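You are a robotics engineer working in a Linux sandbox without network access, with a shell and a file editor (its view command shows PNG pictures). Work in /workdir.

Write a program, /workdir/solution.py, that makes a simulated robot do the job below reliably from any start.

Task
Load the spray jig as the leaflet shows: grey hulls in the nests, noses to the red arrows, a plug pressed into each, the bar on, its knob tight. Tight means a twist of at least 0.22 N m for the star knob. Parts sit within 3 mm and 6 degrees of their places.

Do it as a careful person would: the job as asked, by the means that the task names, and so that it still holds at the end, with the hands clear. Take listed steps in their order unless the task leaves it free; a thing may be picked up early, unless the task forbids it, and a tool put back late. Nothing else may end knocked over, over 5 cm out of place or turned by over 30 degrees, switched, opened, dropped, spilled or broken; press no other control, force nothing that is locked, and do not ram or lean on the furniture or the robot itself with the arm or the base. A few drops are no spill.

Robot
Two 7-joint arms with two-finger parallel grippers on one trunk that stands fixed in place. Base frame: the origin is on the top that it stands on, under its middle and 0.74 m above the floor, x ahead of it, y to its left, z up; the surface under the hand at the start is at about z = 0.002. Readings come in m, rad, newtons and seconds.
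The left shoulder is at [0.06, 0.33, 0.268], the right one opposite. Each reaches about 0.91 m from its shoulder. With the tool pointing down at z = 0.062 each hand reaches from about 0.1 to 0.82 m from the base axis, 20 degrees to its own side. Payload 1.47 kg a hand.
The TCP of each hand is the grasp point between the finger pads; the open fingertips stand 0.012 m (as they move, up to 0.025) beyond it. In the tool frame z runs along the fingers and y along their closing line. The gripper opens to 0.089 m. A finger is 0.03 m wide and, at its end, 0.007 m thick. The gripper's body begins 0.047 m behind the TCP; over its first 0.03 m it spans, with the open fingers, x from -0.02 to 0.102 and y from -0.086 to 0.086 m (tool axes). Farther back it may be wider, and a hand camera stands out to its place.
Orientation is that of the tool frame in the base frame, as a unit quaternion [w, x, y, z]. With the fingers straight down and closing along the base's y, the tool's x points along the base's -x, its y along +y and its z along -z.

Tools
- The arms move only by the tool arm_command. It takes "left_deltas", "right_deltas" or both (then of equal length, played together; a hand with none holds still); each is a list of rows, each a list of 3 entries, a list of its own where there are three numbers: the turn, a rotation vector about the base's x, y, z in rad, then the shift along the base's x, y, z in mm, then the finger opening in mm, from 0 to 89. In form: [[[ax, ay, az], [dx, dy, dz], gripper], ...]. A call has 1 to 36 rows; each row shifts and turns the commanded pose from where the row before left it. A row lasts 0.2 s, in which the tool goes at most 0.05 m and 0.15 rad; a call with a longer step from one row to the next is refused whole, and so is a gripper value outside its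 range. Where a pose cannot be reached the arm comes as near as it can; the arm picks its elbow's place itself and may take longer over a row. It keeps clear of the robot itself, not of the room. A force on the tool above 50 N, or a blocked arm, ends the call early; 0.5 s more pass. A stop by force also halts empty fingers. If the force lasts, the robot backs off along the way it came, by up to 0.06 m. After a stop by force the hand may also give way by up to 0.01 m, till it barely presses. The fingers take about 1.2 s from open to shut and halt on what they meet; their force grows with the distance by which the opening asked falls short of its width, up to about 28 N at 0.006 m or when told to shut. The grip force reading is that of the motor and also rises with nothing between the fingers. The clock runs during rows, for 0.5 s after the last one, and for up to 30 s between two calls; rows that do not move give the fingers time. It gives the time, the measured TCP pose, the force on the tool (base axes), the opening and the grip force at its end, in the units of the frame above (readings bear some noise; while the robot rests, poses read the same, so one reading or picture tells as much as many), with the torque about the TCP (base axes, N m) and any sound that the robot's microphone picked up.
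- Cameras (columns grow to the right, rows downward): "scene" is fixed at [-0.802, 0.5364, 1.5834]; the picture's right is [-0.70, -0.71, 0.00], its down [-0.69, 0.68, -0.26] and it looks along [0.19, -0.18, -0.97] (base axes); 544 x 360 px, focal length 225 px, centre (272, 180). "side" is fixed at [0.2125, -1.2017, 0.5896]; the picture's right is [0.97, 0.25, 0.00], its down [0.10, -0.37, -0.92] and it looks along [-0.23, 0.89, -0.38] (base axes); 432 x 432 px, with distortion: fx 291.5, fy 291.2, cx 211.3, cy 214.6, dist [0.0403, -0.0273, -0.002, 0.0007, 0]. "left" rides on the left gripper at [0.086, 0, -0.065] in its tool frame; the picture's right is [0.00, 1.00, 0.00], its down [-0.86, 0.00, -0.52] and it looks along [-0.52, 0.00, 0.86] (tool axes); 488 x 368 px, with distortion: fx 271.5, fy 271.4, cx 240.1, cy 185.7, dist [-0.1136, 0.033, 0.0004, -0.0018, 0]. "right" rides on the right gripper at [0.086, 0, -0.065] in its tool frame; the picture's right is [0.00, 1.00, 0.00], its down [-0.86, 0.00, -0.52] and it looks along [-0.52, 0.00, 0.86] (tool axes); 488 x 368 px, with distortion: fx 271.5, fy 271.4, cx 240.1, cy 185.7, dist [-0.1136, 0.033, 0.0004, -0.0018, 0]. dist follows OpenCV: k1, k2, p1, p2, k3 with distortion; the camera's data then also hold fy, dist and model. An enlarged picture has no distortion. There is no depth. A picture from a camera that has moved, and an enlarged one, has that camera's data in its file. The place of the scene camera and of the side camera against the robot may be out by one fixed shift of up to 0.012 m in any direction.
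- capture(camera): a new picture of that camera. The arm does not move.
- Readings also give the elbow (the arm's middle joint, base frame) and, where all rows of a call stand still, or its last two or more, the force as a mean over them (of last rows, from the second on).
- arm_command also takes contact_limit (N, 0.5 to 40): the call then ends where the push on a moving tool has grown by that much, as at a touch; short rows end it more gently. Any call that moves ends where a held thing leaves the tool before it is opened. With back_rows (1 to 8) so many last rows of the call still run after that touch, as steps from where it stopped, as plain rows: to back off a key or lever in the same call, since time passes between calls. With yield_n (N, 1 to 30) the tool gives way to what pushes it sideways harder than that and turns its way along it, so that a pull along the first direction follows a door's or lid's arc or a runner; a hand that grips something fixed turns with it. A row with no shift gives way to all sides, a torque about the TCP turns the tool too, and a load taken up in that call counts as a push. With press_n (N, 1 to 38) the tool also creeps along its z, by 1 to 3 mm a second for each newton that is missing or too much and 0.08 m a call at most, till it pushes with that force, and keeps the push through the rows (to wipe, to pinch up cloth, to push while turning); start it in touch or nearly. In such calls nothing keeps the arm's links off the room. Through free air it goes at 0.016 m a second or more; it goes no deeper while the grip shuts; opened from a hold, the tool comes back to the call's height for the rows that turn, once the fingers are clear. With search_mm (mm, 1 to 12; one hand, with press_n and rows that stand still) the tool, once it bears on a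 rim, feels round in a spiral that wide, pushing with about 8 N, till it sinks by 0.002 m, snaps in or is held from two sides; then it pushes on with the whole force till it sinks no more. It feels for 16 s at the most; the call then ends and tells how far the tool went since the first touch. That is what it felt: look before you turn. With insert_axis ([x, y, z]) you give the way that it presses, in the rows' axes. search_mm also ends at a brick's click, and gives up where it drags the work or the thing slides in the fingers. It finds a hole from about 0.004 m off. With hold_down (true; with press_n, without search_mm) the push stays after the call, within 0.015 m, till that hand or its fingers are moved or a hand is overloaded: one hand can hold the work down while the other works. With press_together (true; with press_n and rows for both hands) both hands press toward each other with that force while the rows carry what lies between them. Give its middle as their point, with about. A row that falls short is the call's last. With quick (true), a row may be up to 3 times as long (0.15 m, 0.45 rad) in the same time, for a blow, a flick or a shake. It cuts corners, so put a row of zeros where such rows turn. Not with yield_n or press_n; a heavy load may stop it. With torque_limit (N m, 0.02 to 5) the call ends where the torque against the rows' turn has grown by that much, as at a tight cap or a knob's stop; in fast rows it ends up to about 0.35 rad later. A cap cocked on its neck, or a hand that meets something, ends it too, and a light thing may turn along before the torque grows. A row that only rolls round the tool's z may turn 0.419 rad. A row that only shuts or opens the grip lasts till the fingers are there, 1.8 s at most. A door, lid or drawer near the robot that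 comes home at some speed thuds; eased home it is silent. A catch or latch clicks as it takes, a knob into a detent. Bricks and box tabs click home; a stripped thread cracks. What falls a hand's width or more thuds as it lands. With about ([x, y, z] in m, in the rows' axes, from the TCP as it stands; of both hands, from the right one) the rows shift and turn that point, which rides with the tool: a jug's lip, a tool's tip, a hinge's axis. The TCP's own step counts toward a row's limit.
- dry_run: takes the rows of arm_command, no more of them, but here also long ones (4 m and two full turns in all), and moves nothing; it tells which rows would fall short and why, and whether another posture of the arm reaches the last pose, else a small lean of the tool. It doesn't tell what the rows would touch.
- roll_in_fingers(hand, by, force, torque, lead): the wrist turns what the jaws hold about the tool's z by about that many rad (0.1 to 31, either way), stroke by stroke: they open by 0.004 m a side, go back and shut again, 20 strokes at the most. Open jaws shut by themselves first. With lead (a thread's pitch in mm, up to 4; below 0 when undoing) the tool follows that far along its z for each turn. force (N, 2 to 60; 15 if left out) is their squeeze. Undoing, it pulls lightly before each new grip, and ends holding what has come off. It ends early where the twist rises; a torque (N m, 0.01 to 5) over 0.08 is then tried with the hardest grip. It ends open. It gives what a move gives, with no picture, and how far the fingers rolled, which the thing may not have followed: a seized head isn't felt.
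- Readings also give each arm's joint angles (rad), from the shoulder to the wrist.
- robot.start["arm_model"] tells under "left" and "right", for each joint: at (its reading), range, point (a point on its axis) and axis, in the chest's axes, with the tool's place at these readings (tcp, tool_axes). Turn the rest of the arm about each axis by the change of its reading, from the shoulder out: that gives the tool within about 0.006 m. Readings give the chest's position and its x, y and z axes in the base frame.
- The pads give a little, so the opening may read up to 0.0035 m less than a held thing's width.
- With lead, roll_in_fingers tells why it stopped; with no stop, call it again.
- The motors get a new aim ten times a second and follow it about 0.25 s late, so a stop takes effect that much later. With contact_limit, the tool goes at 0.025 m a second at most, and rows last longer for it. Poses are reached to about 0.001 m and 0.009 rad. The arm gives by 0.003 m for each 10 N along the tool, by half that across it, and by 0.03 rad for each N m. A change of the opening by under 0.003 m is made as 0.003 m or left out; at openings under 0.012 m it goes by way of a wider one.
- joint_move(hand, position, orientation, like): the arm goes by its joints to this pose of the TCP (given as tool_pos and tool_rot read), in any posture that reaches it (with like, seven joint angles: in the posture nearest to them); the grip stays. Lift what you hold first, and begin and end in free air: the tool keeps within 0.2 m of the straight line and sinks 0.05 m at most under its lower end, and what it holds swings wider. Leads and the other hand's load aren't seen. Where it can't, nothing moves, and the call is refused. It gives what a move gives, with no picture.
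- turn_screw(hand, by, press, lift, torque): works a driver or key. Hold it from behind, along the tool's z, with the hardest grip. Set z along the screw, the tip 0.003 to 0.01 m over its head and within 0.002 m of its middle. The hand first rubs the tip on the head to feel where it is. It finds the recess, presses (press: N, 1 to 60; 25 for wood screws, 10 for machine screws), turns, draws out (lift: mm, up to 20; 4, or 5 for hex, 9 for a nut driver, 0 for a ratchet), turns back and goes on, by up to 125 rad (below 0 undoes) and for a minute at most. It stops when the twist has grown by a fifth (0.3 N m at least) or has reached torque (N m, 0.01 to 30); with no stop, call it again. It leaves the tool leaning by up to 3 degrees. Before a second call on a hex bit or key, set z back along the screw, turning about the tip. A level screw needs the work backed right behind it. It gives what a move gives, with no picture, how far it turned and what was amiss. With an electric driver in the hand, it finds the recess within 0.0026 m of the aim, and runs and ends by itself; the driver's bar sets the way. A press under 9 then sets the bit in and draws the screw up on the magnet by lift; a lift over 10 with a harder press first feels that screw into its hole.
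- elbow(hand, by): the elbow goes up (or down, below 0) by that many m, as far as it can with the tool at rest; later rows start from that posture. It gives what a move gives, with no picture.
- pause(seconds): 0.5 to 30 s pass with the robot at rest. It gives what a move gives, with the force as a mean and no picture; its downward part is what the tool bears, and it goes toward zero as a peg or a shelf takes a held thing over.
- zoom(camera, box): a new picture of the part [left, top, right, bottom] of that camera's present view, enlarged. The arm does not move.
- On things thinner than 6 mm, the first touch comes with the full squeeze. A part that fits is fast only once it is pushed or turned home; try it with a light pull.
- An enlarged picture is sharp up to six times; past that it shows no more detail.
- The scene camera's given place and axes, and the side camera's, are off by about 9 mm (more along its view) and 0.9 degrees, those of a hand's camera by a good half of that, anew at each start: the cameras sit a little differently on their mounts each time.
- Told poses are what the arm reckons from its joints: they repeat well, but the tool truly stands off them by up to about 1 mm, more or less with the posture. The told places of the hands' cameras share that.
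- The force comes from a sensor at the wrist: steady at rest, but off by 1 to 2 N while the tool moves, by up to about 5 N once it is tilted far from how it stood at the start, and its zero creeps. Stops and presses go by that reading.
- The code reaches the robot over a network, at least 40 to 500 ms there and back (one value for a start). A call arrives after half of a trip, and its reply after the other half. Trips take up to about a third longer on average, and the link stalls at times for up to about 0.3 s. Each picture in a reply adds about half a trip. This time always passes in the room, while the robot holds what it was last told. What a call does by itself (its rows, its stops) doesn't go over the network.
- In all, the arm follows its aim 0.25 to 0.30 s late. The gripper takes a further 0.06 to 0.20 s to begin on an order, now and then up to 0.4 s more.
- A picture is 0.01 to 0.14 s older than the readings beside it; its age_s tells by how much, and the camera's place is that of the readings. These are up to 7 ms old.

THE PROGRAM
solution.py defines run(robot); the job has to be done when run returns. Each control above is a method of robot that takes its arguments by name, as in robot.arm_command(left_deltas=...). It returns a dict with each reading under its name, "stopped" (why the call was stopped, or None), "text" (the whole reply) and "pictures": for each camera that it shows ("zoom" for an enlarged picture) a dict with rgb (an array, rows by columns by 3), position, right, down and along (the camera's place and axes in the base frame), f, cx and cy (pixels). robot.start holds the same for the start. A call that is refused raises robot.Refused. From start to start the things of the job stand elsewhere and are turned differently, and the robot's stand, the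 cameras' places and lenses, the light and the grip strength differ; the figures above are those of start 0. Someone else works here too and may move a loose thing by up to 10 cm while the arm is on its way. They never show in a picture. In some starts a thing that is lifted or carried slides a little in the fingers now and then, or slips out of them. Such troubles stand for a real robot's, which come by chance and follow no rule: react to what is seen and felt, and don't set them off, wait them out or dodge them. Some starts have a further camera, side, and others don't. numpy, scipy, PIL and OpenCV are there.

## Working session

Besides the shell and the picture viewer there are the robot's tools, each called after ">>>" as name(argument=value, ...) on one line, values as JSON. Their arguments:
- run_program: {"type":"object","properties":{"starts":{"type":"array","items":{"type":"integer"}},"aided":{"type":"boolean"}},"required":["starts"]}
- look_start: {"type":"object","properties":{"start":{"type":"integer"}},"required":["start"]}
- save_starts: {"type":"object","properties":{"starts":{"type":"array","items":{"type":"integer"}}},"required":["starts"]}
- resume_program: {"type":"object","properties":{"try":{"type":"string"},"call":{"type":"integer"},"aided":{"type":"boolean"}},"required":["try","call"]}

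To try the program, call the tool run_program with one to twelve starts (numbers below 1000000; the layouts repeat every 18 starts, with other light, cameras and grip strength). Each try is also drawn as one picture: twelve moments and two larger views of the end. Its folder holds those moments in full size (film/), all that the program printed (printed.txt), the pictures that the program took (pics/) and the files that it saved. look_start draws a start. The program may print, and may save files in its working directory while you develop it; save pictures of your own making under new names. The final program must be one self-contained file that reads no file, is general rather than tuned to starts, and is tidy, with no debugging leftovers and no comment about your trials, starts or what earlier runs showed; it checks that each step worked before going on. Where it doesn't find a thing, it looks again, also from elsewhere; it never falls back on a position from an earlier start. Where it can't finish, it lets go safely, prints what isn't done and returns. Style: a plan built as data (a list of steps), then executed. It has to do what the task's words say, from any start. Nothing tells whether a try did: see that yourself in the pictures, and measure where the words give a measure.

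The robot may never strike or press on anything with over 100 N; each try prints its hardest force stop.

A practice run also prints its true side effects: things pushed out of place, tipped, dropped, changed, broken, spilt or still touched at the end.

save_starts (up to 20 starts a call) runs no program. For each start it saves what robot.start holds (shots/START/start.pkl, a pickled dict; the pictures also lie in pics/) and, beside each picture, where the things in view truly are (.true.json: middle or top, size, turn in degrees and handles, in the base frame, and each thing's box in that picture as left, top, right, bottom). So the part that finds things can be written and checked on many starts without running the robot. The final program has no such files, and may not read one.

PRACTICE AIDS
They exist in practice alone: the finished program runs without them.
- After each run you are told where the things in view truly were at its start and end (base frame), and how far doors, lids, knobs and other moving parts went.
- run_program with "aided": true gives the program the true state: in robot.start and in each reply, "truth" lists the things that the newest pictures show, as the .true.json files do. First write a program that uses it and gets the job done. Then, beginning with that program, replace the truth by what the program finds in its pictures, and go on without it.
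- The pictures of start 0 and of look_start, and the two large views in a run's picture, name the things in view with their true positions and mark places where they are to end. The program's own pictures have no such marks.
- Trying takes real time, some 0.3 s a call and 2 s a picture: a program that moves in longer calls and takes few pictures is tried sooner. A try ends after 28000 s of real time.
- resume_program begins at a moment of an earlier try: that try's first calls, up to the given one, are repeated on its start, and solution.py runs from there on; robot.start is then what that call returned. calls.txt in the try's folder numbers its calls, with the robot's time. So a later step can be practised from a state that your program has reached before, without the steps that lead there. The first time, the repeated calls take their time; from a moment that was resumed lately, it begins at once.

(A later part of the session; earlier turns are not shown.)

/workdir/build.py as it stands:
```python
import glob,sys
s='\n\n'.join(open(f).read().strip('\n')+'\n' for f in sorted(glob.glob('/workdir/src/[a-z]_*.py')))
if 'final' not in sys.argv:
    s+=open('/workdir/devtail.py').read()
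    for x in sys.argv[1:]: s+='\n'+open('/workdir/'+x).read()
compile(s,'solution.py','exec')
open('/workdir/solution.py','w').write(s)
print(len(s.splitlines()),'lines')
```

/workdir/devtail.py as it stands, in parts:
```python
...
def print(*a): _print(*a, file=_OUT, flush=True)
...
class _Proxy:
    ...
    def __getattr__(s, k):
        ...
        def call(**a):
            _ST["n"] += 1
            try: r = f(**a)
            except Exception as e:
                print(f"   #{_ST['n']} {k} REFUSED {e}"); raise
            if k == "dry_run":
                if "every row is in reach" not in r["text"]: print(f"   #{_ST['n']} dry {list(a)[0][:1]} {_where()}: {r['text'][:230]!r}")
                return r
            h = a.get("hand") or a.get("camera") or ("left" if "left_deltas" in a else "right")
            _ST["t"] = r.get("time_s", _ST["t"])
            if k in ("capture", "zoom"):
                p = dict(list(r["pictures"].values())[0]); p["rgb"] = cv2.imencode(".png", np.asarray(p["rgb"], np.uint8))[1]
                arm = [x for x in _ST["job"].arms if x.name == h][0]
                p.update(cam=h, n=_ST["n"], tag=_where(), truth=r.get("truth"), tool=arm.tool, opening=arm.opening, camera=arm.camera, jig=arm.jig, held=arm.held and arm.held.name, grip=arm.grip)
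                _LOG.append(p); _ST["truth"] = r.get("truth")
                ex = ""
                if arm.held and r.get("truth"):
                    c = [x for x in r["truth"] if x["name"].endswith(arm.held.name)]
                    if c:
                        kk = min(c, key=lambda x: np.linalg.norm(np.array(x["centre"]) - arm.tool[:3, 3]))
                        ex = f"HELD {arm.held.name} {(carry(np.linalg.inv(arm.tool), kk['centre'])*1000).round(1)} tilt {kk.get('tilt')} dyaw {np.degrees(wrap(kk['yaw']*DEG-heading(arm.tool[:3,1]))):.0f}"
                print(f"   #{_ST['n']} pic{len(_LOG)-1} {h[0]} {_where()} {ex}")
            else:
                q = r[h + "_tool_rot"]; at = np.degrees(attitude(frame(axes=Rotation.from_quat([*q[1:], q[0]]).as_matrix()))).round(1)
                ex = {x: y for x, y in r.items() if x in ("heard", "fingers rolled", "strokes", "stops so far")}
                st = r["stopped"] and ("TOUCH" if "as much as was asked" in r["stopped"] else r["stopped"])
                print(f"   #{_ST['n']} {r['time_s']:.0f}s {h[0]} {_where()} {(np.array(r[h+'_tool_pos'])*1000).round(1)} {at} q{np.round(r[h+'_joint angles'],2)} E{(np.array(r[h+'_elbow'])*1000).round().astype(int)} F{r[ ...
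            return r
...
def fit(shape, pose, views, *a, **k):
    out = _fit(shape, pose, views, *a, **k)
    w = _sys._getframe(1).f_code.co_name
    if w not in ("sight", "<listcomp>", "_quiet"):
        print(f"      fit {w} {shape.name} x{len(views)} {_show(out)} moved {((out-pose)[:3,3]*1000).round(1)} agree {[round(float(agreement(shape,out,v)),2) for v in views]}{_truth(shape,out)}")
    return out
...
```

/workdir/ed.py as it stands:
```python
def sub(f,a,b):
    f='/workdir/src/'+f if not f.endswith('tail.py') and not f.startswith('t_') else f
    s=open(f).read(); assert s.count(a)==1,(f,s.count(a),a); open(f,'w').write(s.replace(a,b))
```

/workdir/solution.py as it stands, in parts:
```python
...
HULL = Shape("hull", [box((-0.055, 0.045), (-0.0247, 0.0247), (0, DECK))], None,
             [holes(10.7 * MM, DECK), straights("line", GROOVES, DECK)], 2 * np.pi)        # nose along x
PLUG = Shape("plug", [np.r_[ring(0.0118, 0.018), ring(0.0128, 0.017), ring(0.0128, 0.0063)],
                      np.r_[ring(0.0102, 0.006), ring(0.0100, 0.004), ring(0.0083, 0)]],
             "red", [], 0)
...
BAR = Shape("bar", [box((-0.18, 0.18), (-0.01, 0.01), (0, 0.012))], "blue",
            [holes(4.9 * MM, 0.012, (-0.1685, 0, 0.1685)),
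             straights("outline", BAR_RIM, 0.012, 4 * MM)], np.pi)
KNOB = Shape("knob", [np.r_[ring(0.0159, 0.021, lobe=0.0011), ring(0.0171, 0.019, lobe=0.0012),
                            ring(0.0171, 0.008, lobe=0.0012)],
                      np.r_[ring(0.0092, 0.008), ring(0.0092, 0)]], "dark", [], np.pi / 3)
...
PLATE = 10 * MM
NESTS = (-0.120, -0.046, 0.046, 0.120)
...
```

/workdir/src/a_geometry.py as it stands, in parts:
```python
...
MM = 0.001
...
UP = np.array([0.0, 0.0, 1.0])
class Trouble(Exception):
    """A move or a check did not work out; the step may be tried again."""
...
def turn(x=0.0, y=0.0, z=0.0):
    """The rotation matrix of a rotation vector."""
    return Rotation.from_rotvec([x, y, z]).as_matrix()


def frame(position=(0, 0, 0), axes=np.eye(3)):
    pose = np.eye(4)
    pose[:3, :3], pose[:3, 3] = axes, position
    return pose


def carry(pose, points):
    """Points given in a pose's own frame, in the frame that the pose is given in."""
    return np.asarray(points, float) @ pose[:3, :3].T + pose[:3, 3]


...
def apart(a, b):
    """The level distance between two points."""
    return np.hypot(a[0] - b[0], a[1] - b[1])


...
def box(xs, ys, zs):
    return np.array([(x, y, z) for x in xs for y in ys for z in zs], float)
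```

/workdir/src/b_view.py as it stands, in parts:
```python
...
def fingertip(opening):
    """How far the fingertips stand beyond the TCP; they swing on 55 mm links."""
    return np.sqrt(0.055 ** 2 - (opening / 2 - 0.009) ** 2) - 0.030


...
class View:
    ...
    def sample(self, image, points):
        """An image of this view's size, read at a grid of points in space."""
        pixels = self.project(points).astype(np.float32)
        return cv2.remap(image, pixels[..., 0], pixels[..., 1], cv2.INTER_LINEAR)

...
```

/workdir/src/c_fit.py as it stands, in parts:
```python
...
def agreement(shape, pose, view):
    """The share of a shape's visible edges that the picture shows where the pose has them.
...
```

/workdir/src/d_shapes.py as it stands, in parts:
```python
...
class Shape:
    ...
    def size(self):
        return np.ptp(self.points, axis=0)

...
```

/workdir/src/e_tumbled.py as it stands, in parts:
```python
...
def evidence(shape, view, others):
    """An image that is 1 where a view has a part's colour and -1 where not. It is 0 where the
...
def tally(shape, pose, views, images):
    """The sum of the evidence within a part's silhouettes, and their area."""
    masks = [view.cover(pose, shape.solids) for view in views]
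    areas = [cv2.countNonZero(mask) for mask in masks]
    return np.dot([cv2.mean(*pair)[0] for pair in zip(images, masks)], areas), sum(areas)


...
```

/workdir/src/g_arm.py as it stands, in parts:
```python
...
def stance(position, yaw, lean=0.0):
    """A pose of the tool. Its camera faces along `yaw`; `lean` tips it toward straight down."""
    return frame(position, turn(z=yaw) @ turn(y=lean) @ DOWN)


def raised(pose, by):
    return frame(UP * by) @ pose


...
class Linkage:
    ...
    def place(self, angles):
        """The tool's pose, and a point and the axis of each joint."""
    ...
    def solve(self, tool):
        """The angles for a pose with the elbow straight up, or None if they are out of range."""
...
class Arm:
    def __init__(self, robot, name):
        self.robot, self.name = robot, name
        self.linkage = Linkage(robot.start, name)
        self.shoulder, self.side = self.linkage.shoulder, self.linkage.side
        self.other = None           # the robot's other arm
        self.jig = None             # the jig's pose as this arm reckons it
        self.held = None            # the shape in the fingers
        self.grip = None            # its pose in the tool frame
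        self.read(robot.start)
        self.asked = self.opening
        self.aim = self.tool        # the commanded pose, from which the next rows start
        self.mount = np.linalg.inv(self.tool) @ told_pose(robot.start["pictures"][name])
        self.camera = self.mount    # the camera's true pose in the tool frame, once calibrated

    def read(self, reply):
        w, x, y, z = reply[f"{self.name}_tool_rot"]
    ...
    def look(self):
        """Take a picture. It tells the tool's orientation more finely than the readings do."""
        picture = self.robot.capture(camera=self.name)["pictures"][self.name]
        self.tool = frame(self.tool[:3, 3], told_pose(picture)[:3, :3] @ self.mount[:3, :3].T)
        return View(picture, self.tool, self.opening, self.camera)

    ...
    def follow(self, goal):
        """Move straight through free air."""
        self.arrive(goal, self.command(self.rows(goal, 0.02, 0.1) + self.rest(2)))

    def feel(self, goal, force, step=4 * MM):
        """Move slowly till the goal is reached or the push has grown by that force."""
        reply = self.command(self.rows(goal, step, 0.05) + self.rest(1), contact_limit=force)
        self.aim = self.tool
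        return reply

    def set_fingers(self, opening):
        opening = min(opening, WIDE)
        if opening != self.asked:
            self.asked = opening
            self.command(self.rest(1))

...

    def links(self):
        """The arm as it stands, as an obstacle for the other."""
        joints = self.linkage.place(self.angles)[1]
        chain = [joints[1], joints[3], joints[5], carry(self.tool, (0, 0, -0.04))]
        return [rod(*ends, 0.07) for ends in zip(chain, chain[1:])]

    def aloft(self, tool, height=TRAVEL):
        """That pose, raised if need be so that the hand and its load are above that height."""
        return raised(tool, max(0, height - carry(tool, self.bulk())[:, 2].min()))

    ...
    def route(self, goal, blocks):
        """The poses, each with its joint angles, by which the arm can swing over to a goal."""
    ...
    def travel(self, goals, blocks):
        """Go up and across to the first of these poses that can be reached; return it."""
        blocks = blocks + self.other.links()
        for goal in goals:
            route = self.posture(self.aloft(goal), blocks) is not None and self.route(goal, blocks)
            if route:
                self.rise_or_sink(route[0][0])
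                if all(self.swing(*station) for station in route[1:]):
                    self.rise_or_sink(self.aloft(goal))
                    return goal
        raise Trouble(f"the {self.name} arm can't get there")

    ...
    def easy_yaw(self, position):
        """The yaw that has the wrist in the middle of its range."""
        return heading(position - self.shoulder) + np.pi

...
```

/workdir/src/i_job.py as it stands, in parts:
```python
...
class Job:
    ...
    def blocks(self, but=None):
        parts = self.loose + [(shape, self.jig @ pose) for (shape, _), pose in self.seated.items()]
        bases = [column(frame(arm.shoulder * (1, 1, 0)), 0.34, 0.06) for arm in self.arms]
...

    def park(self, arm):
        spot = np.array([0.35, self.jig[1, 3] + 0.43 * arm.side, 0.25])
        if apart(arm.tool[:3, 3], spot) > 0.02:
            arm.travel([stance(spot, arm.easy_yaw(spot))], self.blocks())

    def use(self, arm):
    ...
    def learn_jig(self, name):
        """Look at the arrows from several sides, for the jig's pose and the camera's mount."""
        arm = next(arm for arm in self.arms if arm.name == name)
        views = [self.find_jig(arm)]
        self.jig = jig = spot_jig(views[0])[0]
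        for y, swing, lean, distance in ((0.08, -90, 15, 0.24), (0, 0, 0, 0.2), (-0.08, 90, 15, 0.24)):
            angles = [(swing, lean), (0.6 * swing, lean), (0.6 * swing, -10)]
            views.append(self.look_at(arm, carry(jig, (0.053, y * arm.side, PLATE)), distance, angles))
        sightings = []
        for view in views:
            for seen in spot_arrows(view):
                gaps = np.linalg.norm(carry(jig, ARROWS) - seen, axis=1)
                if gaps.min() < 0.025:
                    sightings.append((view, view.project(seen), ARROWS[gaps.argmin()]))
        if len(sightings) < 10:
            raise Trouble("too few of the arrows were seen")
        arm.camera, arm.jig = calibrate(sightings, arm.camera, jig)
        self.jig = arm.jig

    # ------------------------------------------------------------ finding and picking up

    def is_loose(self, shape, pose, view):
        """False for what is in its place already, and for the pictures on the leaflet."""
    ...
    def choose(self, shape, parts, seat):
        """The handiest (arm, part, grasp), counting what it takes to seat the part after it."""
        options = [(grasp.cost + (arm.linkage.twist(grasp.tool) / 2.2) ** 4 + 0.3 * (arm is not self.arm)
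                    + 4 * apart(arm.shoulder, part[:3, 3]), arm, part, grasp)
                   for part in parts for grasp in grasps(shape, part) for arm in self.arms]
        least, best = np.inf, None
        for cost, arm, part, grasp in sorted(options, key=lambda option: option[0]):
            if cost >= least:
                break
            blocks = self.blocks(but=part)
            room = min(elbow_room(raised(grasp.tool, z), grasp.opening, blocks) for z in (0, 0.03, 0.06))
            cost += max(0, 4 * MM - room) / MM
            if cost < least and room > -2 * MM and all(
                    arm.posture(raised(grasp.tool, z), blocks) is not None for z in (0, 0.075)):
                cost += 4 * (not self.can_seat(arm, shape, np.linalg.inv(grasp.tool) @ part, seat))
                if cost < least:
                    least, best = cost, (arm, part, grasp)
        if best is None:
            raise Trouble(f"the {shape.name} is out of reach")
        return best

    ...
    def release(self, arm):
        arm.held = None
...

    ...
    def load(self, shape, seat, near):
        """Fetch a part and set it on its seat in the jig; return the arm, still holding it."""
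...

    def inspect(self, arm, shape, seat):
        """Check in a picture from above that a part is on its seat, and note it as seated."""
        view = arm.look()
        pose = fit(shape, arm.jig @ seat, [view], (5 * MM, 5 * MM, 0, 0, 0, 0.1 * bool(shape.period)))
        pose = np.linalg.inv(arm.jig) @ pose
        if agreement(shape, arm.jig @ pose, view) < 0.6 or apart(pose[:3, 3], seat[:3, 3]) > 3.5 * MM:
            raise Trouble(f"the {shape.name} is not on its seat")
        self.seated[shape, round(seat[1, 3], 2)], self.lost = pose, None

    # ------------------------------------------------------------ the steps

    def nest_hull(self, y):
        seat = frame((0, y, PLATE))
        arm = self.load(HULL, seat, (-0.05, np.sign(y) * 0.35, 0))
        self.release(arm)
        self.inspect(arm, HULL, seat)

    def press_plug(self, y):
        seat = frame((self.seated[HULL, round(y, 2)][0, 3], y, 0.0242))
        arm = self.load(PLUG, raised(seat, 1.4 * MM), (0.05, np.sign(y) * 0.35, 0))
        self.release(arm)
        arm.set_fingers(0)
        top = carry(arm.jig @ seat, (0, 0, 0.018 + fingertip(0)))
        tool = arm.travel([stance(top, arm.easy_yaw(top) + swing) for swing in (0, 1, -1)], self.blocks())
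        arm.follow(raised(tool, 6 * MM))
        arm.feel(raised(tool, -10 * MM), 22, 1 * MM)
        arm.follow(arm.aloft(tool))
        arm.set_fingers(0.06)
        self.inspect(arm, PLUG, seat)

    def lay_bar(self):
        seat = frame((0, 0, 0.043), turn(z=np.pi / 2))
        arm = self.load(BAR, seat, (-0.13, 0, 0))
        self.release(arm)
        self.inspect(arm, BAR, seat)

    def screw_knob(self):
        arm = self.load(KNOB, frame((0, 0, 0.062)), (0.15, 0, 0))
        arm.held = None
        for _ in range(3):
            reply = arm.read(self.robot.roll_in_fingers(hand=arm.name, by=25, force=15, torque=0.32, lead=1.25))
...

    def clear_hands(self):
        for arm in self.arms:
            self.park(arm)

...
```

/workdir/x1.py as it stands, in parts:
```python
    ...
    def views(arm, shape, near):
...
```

View /workdir/a_hull.png

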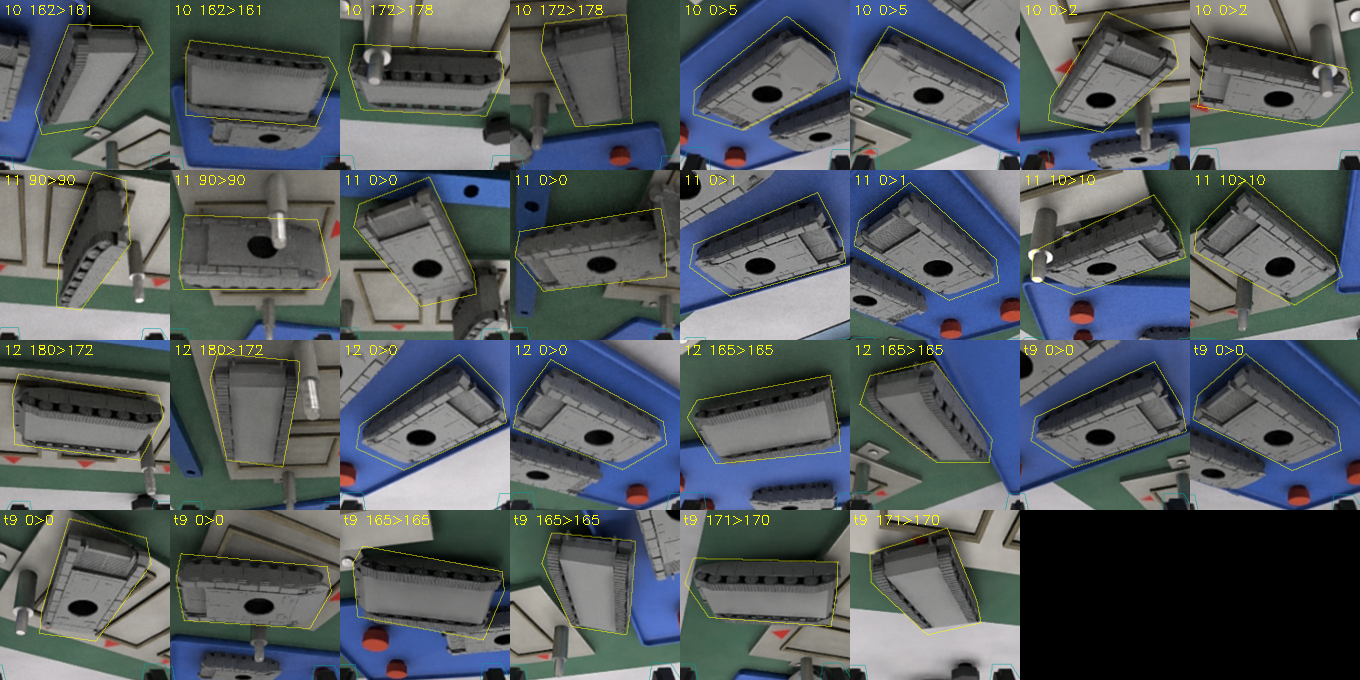

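```bash
cd /workdir && cat ed.py && python3 - <<'EOF'
from ed import sub
sub('g_arm.py','''        self.camera = self.mount    # the camera's true pose in the tool frame, once calibrated
''','''        self.camera = self.mount    # the camera's true pose in the tool frame, once calibrated
        self.gains = CREAM / np.percentile(robot.start["pictures"][name]["rgb"], 90)
''')
sub('g_arm.py','self.opening, self.camera)','self.opening, self.camera, self.gains)')
sub('g_arm.py','''    def links(self):
        """The arm as it stands, as an obstacle for the other."""
        joints = self.linkage.place(self.angles)[1]
        chain = [joints[1], joints[3], joints[5], carry(self.tool, (0, 0, -0.04))]
''','''    def links(self, angles):
        """The arm in a posture, as an obstacle for the other."""
        tool, joints, _ = self.linkage.place(angles)
        chain = [joints[1], joints[3], joints[5], carry(tool, (0, 0, -0.04))]
''')
sub('g_arm.py','self.other.links()','self.other.links(self.other.angles)')
sub('i_job.py','''    def park(self, arm):
        spot = np.array([0.35, self.jig[1, 3] + 0.43 * arm.side, 0.25])
        if apart(arm.tool[:3, 3], spot) > 0.02:
            arm.travel([stance(spot, arm.easy_yaw(spot))], self.blocks())
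''','''    def parking(self, arm):
        spot = np.array([0.35, self.jig[1, 3] + 0.43 * arm.side, 0.25])
        return stance(spot, arm.easy_yaw(spot))

    def park(self, arm):
        if apart(arm.tool[:3, 3], self.parking(arm)[:3, 3]) > 0.02:
            arm.travel([self.parking(arm)], self.blocks())
''')
sub('i_job.py','''        self.jig = arm.jig

''','''        self.jig = arm.jig
        plate = views[0].sample(views[0].rgb, carry(arm.jig, box((-0.03, 0, 0.03), NESTS, [PLATE]))[None])
        arm.gains = arm.gains * CREAM / np.median(plate[0], axis=0)

''')
sub('i_job.py','''        least, best = np.inf, None
''','''        parked = {arm: arm.links(arm.linkage.solve(self.parking(arm))) for arm in self.arms}
        least, best = np.inf, None
''')
sub('i_job.py','''            blocks = self.blocks(but=part)
''','''            blocks = self.blocks(but=part) + parked[arm.other]
''')
sub('i_job.py','''                if cost < least:
                    least, best''','''                if cost < least and arm.route(grasp.tool, blocks):
                    least, best''')
sub('i_job.py',open('src/i_job.py').read().split('    def inspect(')[1].split('    def clear_hands')[0],'''self, arm, shape, seat):
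        """Check in a picture from above that a part is on its seat."""
        view = arm.look()
        hits, area = tally(shape, arm.jig @ seat, [view], [evidence(shape, view, [])])
        print("      FILL", shape.name, hits / area)

    def prod(self, arm, spot, force):
        """Push down on a spot with the shut fingertips; how far above it they stop, and the sound."""
        arm.set_fingers(0)
        spot = spot + UP * fingertip(0)
        tool = arm.travel([stance(spot, arm.easy_yaw(spot) + swing) for swing in (0, 1, -1)], self.blocks())
        arm.follow(raised(tool, 10 * MM))
        reply = arm.feel(raised(tool, -10 * MM), force, 1 * MM)
        height = (arm.tool - tool)[2, 3]
        arm.follow(arm.aloft(tool))
        print("      PROD", height, reply.get("heard"))
        return height, reply.get("heard", "")

    def note(self, shape, seat):
        self.seated[shape, round(seat[1, 3], 2)], self.lost = seat, None

    # ------------------------------------------------------------ the steps

    def nest_hull(self, y):
        seat = frame((0, y, PLATE))
        arm = self.load(HULL, seat, (-0.05, np.sign(y) * 0.35, 0))
        self.release(arm)
        view = arm.look()
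        pose = fit(HULL, arm.jig @ seat, [view], (5 * MM, 5 * MM, 0, 0, 0, 0.1))
        if agreement(HULL, pose, view) < 0.6 or apart(pose[:3, 3], carry(arm.jig, seat[:3, 3])) > 3.5 * MM:
            raise Trouble("the hull is not in its nest")
        self.note(HULL, np.linalg.inv(arm.jig) @ pose)

    def press_plug(self, y):
        seat = frame((self.seated[HULL, round(y, 2)][0, 3], y, 0.0242))
        arm = self.load(PLUG, raised(seat, 1.4 * MM), (0.05, np.sign(y) * 0.35, 0))
        self.release(arm)
        for force in (22, 32):
            height, sound = self.prod(arm, carry(arm.jig @ seat, UP * PLUG.size[2]), force)
            if "snap" in sound:
                break
        else:
            if abs(height) > 1.5 * MM:
                raise Trouble("the plug has not gone home")
        self.note(PLUG, seat)

    def lay_bar(self):
        seat = frame((0, 0, 0.043), turn(z=np.pi / 2))
        arm = self.load(BAR, seat, (-0.13, 0, 0))
        self.release(arm)
        self.inspect(arm, BAR, seat)
        self.note(BAR, seat)

    def screw_knob(self):
        seat = frame((0, 0, 0.055))
        arm = self.load(KNOB, raised(seat, 7 * MM), (0.15, 0, 0))
        arm.held = None
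        for _ in range(5):
            reply = arm.read(self.robot.roll_in_fingers(hand=arm.name, by=25, force=15, torque=0.32, lead=1.25))
            if reply["stopped"] and reply["fingers rolled"] < 0.3:
                break
        arm.asked, arm.aim = arm.opening, arm.tool
        arm.follow(arm.aloft(arm.tool))
        self.inspect(arm, KNOB, seat)
        self.prod(arm, carry(arm.jig @ seat, UP * KNOB.size[2]), 4)
        self.note(KNOB, seat)

''')
s=open('devtail.py').read().replace('camera=arm.camera,','camera=arm.camera, gains=arm.gains,'); open('devtail.py','w').write(s)
EOF
python3 build.py && timeout 550 python3 t_plan.py 2>&1 | tail -30
```

```text
def sub(f,a,b):
    f='/workdir/src/'+f if not f.endswith('tail.py') and not f.startswith('t_') else f
    s=open(f).read(); assert s.count(a)==1,(f,s.count(a),a); open(f,'w').write(s.replace(a,b))
1465 lines
  added plug [0.199  0.4498]
0 [0.315 0.06 ] hl0.0 hl0.0 hr0.0 hr0.4 pr0.0 pr0.0 pl0.8 pl0.8 bl0.0 kl0.0 []
  added plug [0.259 0.413]
  added plug [0.2269 0.3376]
1 [0.315 0.01 ] hl0.0 hl0.0 hr0.0 hr0.0 pr0.4 pr0.4 pl0.4 pl0.8 bl1.0 kr0.8!REGRASP []
2 [ 0.365 -0.04 ] hl0.0 hl0.0 hr0.0 hr0.0 pr0.4 pr0.8 pl0.0 pl0.4 br0.0 kr0.0 []
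3 [0.365 0.01 ] hl0.0 hl0.0 hr0.0 hr0.0 pr0.4 pr0.8 pl0.8 pl0.8 bl1.4 kl0.0 []
4 [0.315 0.01 ] hl0.0 hl0.0 hr0.0 hr0.0 pr0.8 pr0.8 pl0.8 pl0.8 bl0.4 kl0.0 []
5 [ 0.365 -0.04 ] hl0.0 hl0.0 hr0.0 hr0.0 pr0.4 pr0.4 pl0.8 pl0.8 br0.4 kr0.0 []
6 [ 0.365 -0.04 ] hl0.0 hl0.0 hr0.0 hr0.4 pr0.8 pr1.1 pl0.0 pl0.4 bl1.4 kl0.0 []
7 [0.365 0.01 ] hl0.0 hl0.0 hr0.0 hr0.0 pr0.8 pr0.8 pl0.4 pl0.8 bl0.4 kr0.0 []
8 [0.365 0.01 ] hl0.0 hl0.0 hr0.0 hr0.0 pr0.0 pr0.4 pl0.0 pl0.0 bl0.0 kl0.0 []
9 [0.365 0.11 ] hl0.0 hl0.0 hr0.0 hr0.0 pr0.0 pr0.0 pl0.8 pl0.8 bl0.0 kl0.0 []
  added plug [0.2706 0.3287]
10 [ 0.365 -0.04 ] hl0.0 hl0.0 hr0.0 hr0.0 pr0.4 pr0.8 pl0.4 pl0.4 bl0.0 kl0.0 []
  added plug [0.2213 0.4321]
  added plug [0.1973 0.3537]
11 [0.365 0.01 ] hl0.0 hl0.0 hr0.0 hr0.0 pr0.0 pr0.4 pl0.8 pl1.1 bl0.0 kl0.0 []
12 [ 0.365 -0.04 ] hl0.0 hl0.0 hr0.0 hr0.0 pr0.8 pr0.8 pl0.4 pl0.8 bl0.0 kr0.0 []
  added plug [0.1747 0.5263]
13 [0.365 0.16 ] hl0.0 hl0.0 hr0.0 hr0.0 pr0.0 pr0.4 pl0.4 pl0.8 bl0.0 kl0.0 []
14 [ 0.365 -0.04 ] hl0.0 hl0.7 hr0.0 hr0.0 pr0.4 pr0.8 pl0.0 pl0.0 bl1.0 kl0.0 []
15 [ 0.365 -0.04 ] hl0.0 hl0.0 hr0.0 hr0.4 pr0.8 pr1.1 pl0.4 pl0.8 bl0.0 kl0.0 []
16 [ 0.365 -0.04 ] hl0.0 hl0.0 hr0.0 hr0.0 pr0.0 pr0.0 pl0.4 pl0.8 bl0.0 kl0.0 []
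17 [0.365 0.06 ] hl0.0 hl0.0 hr0.0 hr0.0 pr0.4 pr0.4 pl0.8 pl0.8 bl0.0 kr0.0 []
```

>>> run_program(starts=[19], aided=true)

```text
start 19: the program ran to its end; ended at 610 s after 264 calls; force stops 0; side effects: none; picture: runs/027_start19/film.png
truly, at the start (base frame, m): primed hull middle [0.37, 0.366, 0.017], turned -111.0 degrees; primed hull middle [0.338, 0.291, 0.017], turned -116.0 degrees; primed hull middle [0.38, -0.288, 0.017], turned 103.0 degrees; primed hull middle [0.395, -0.369, 0.017], turned -81.0 degrees; clamp bar middle [0.455, -0.004, 0.008], turned -87.0 degrees; masking plug middle [0.259, 0.413, 0.015], turned -113.0 degrees; masking plug middle [0.227, 0.338, 0.015], turned -113.0 degrees; masking plug middle [0.262, -0.311, 0.015], turned -79.0 degrees; masking plug middle [0.277, -0.391, 0.015], turned -79.0 degrees; star knob middle [0.022, -0.182, 0.011], turned 49.0 degrees; leaflet middle [0.598, 0.01, 0.133], turned -90.0 degrees; blue kitting tray middle [0.343, -0.337, 0.007], turned -79.0 degrees; blue kitting tray middle [0.312, 0.346, 0.007], turned -113.0 degrees
truly, at the end (base frame, m): primed hull middle [0.321, 0.13, 0.021], turned -90.0 degrees; primed hull middle [0.321, 0.056, 0.021], turned -90.0 degrees; primed hull middle [0.319, -0.036, 0.021], turned -90.0 degrees; primed hull middle [0.32, -0.109, 0.021], turned -90.0 degrees; clamp bar middle [0.315, 0.01, 0.048], turned -90.0 degrees; masking plug middle [0.317, 0.056, 0.033], turned 158.0 degrees; masking plug middle [0.317, 0.13, 0.033], turned -143.0 degrees; masking plug middle [0.315, -0.036, 0.033], turned -19.0 degrees; masking plug middle [0.316, -0.109, 0.033], turned -20.0 degrees; star knob middle [0.315, 0.01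, 0.065], turned -38.0 degrees; blue kitting tray middle [0.343, -0.337, 0.007], turned -79.0 degrees; blue kitting tray middle [0.312, 0.346, 0.007], turned -113.0 degrees; shipping label middle [0.209, -0.71, 0.075], turned -90.0 degrees; label feeder middle [0.235, -0.71, 0.038], turned -90.0 degrees
 END real 587s cpu 15s robot 610s calls 264 pics 90
```

```bash
cd /workdir && ./S 027; grep -E "CAL|FILL|PROD|fit nest|fit track hull x3|HELD hull" runs/027_start19/dev.txt | cut -c1-230; grep -i -o '"[^"]*place[^"]*": [^]]*]' shots/1/pics/*scene*.true.json | head; python3 -c "
import json;d=json.load(open('shots/1/pics/000_scene.true.json'));print(d.keys());print(d['things'][0])"
```

```text
== runs/027_start19  END real 587s cpu 15s robot 610s calls 264 pics 90
      CAL [ 84.1  -7.4 -68.8] [ 2.  -2.1  3. ] [314.6 10.0 -0.3] yaw -179.9 up(0.0,0.0,1.00) res [0.2 0.1 0.  0.2 0.1 0.  0.  0.  0.2 0.  0.1 0.1 0.1 0.2]
      CAL [ 95.8   0.7 -71.9] [ 8.8  4.4 -0.4] [315.0 10.7 -0.1] yaw -179.9 up(0.0,0.0,1.00) res [0.3 0.1 0.1 0.  0.1 0.2 0.1 0.3 0.2 0.1 0.2 0.1 0.2 0.3]
      fit track hull x3 [333.3 292.8 5.2] yaw 154.1 up(0.0,0.0,1.00) moved [-0.1 -0.  -0.1] agree [0.99, 0.98, 0.99] | true [0.338, 0.291, 0.017] yaw -116.0 tilt 0 err [-1.1  0.  -1. ]
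   #30 pic12 l look<regard<pick<load HELD hull [-20.8   0.1  18.4] tilt 0 dyaw 0
   #32 pic13 l look<regard<bring<insert HELD hull [-20.7  -0.3  17.9] tilt 0 dyaw 0
   #35 pic14 l look<regard<touch_down<insert HELD hull [-20.2   0.6  18.2] tilt 0 dyaw 0
      fit nest_hull hull x1 [315.9 56.6 9.9] yaw -179.7 up(0.0,0.0,1.00) moved [ 0.9 -0.2  0. ] agree [0.99] | true [0.32, 0.056, 0.021] yaw -90.0 tilt 0 err [-0.1  0.6 -0.4]
      fit track hull x3 [365.7 367.6 5.3] yaw 159.0 up(0.0,0.0,1.00) moved [-0.2  0.1 -0.4] agree [0.98, 0.98, 0.96] | true [0.37, 0.366, 0.017] yaw -111.0 tilt 0 err [-0.5  0.1 -0.9]
   #50 pic20 l look<regard<pick<load HELD hull [-20.9   0.2  18.7] tilt 0 dyaw -0
   #52 pic21 l look<regard<bring<insert HELD hull [-21.1   0.8  19.3] tilt 0 dyaw 0
   #55 pic22 l look<regard<touch_down<insert HELD hull [-20.3   0.3  18.5] tilt 0 dyaw -0
      fit nest_hull hull x1 [315.4 130.3 9.9] yaw -179.3 up(0.0,0.0,1.00) moved [ 0.5 -0.5  0. ] agree [1.0] | true [0.32, 0.13, 0.021] yaw -90.0 tilt 0 err [-0.6  0.3 -0.4]
      fit track hull x3 [383.7 -286.8 5.4] yaw 12.9 up(0.0,0.0,1.00) moved [-0. -0. -0.] agree [1.0, 0.98, 0.94] | true [0.38, -0.288, 0.017] yaw 103.0 tilt 0 err [-0.2  0.3 -0.9]
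   #71 pic28 r look<regard<pick<load HELD hull [21.2  0.4 18.2] tilt 0 dyaw -180
   #73 pic29 r look<regard<bring<insert HELD hull [20.8 -0.3 19. ] tilt 0 dyaw 180
   #76 pic30 r look<regard<touch_down<insert HELD hull [21.4  0.3 18.6] tilt 0 dyaw -180
      fit nest_hull hull x1 [315.0 -36.6 9.7] yaw -179.9 up(0.0,0.0,1.00) moved [ 0.4 -0.6  0. ] agree [0.93] | true [0.319, -0.036, 0.021] yaw -90.0 tilt 0 err [ 0.  -0.6 -0.6]
      fit track hull x3 [391.4 -369.0 5.3] yaw -171.1 up(0.0,0.0,1.00) moved [-0.1  0.  -0.1] agree [0.98, 0.98, 0.99] | true [0.395, -0.369, 0.017] yaw -81.0 tilt 0 err [ 0.4  0.6 -0.9]
   #91 pic36 r look<regard<pick<load HELD hull [-21.1  -0.3  19.4] tilt 0 dyaw -0
   #93 pic37 r look<regard<bring<insert HELD hull [-21.3  -0.5  18.8] tilt 0 dyaw -0
   #96 pic38 r look<regard<touch_down<insert HELD hull [-20.7  -0.   18.8] tilt 0 dyaw -0
      fit nest_hull hull x1 [314.6 -109.8 9.7] yaw 179.8 up(0.0,0.0,1.00) moved [-0.1  0.2  0. ] agree [0.99] | true [0.319, -0.11, 0.021] yaw -90.0 tilt 0 err [-0.4  0.2 -0.6]
      PROD 0.0004823349535360566 snap
      PROD 0.00038233495353605373 snap
      PROD -0.0003472307764468552 snap
      PROD -0.00044723077644685805 snap
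      FILL bar 0.853500103655587
      FILL knob 0.9427012278308322
      PROD -0.0003176650464639663 None
dict_keys(['time_s', 'things'])
{'name': 'primed hull', 'centre': [0.37, 0.366, 0.017], 'size': [0.05, 0.104, 0.022], 'yaw': -111.0, 'tilt': 0, 'foot_top_z': [0.006, 0.028], 'box': [377, 150, 395, 158]}
```

```bash
cd /workdir && ls start0/pics pics | head -40; python3 -c "
import json;d=json.load(open('start0/pics/000_scene.json'));print(d)"; ls runs/027_start19; ls runs/027_start19/film
```

```text
pics:

start0/pics:
000_left.json
000_left.png
000_right.json
000_right.png
000_scene.json
000_scene.png
000_side.json
000_side.png
{'position': [-0.802, 0.5364, 1.5834], 'right': [-0.7042, -0.71, 0.0], 'down': [-0.6852, 0.6795, -0.2621], 'along': [0.1861, -0.1845, -0.9651], 'f': 224.6, 'cx': 272.0, 'cy': 180.0, 'age_s': 0.075}
calls.txt
dev.txt
film
film.png
log.pkl
pics
printed.txt
solution.py
00_0s.png
01_29s.png
02_54s.png
03_76s.png
04_98s.png
05_128s.png
06_170s.png
07_216s.png
08_270s.png
09_336s.png
10_417s.png
11_610s.png
```

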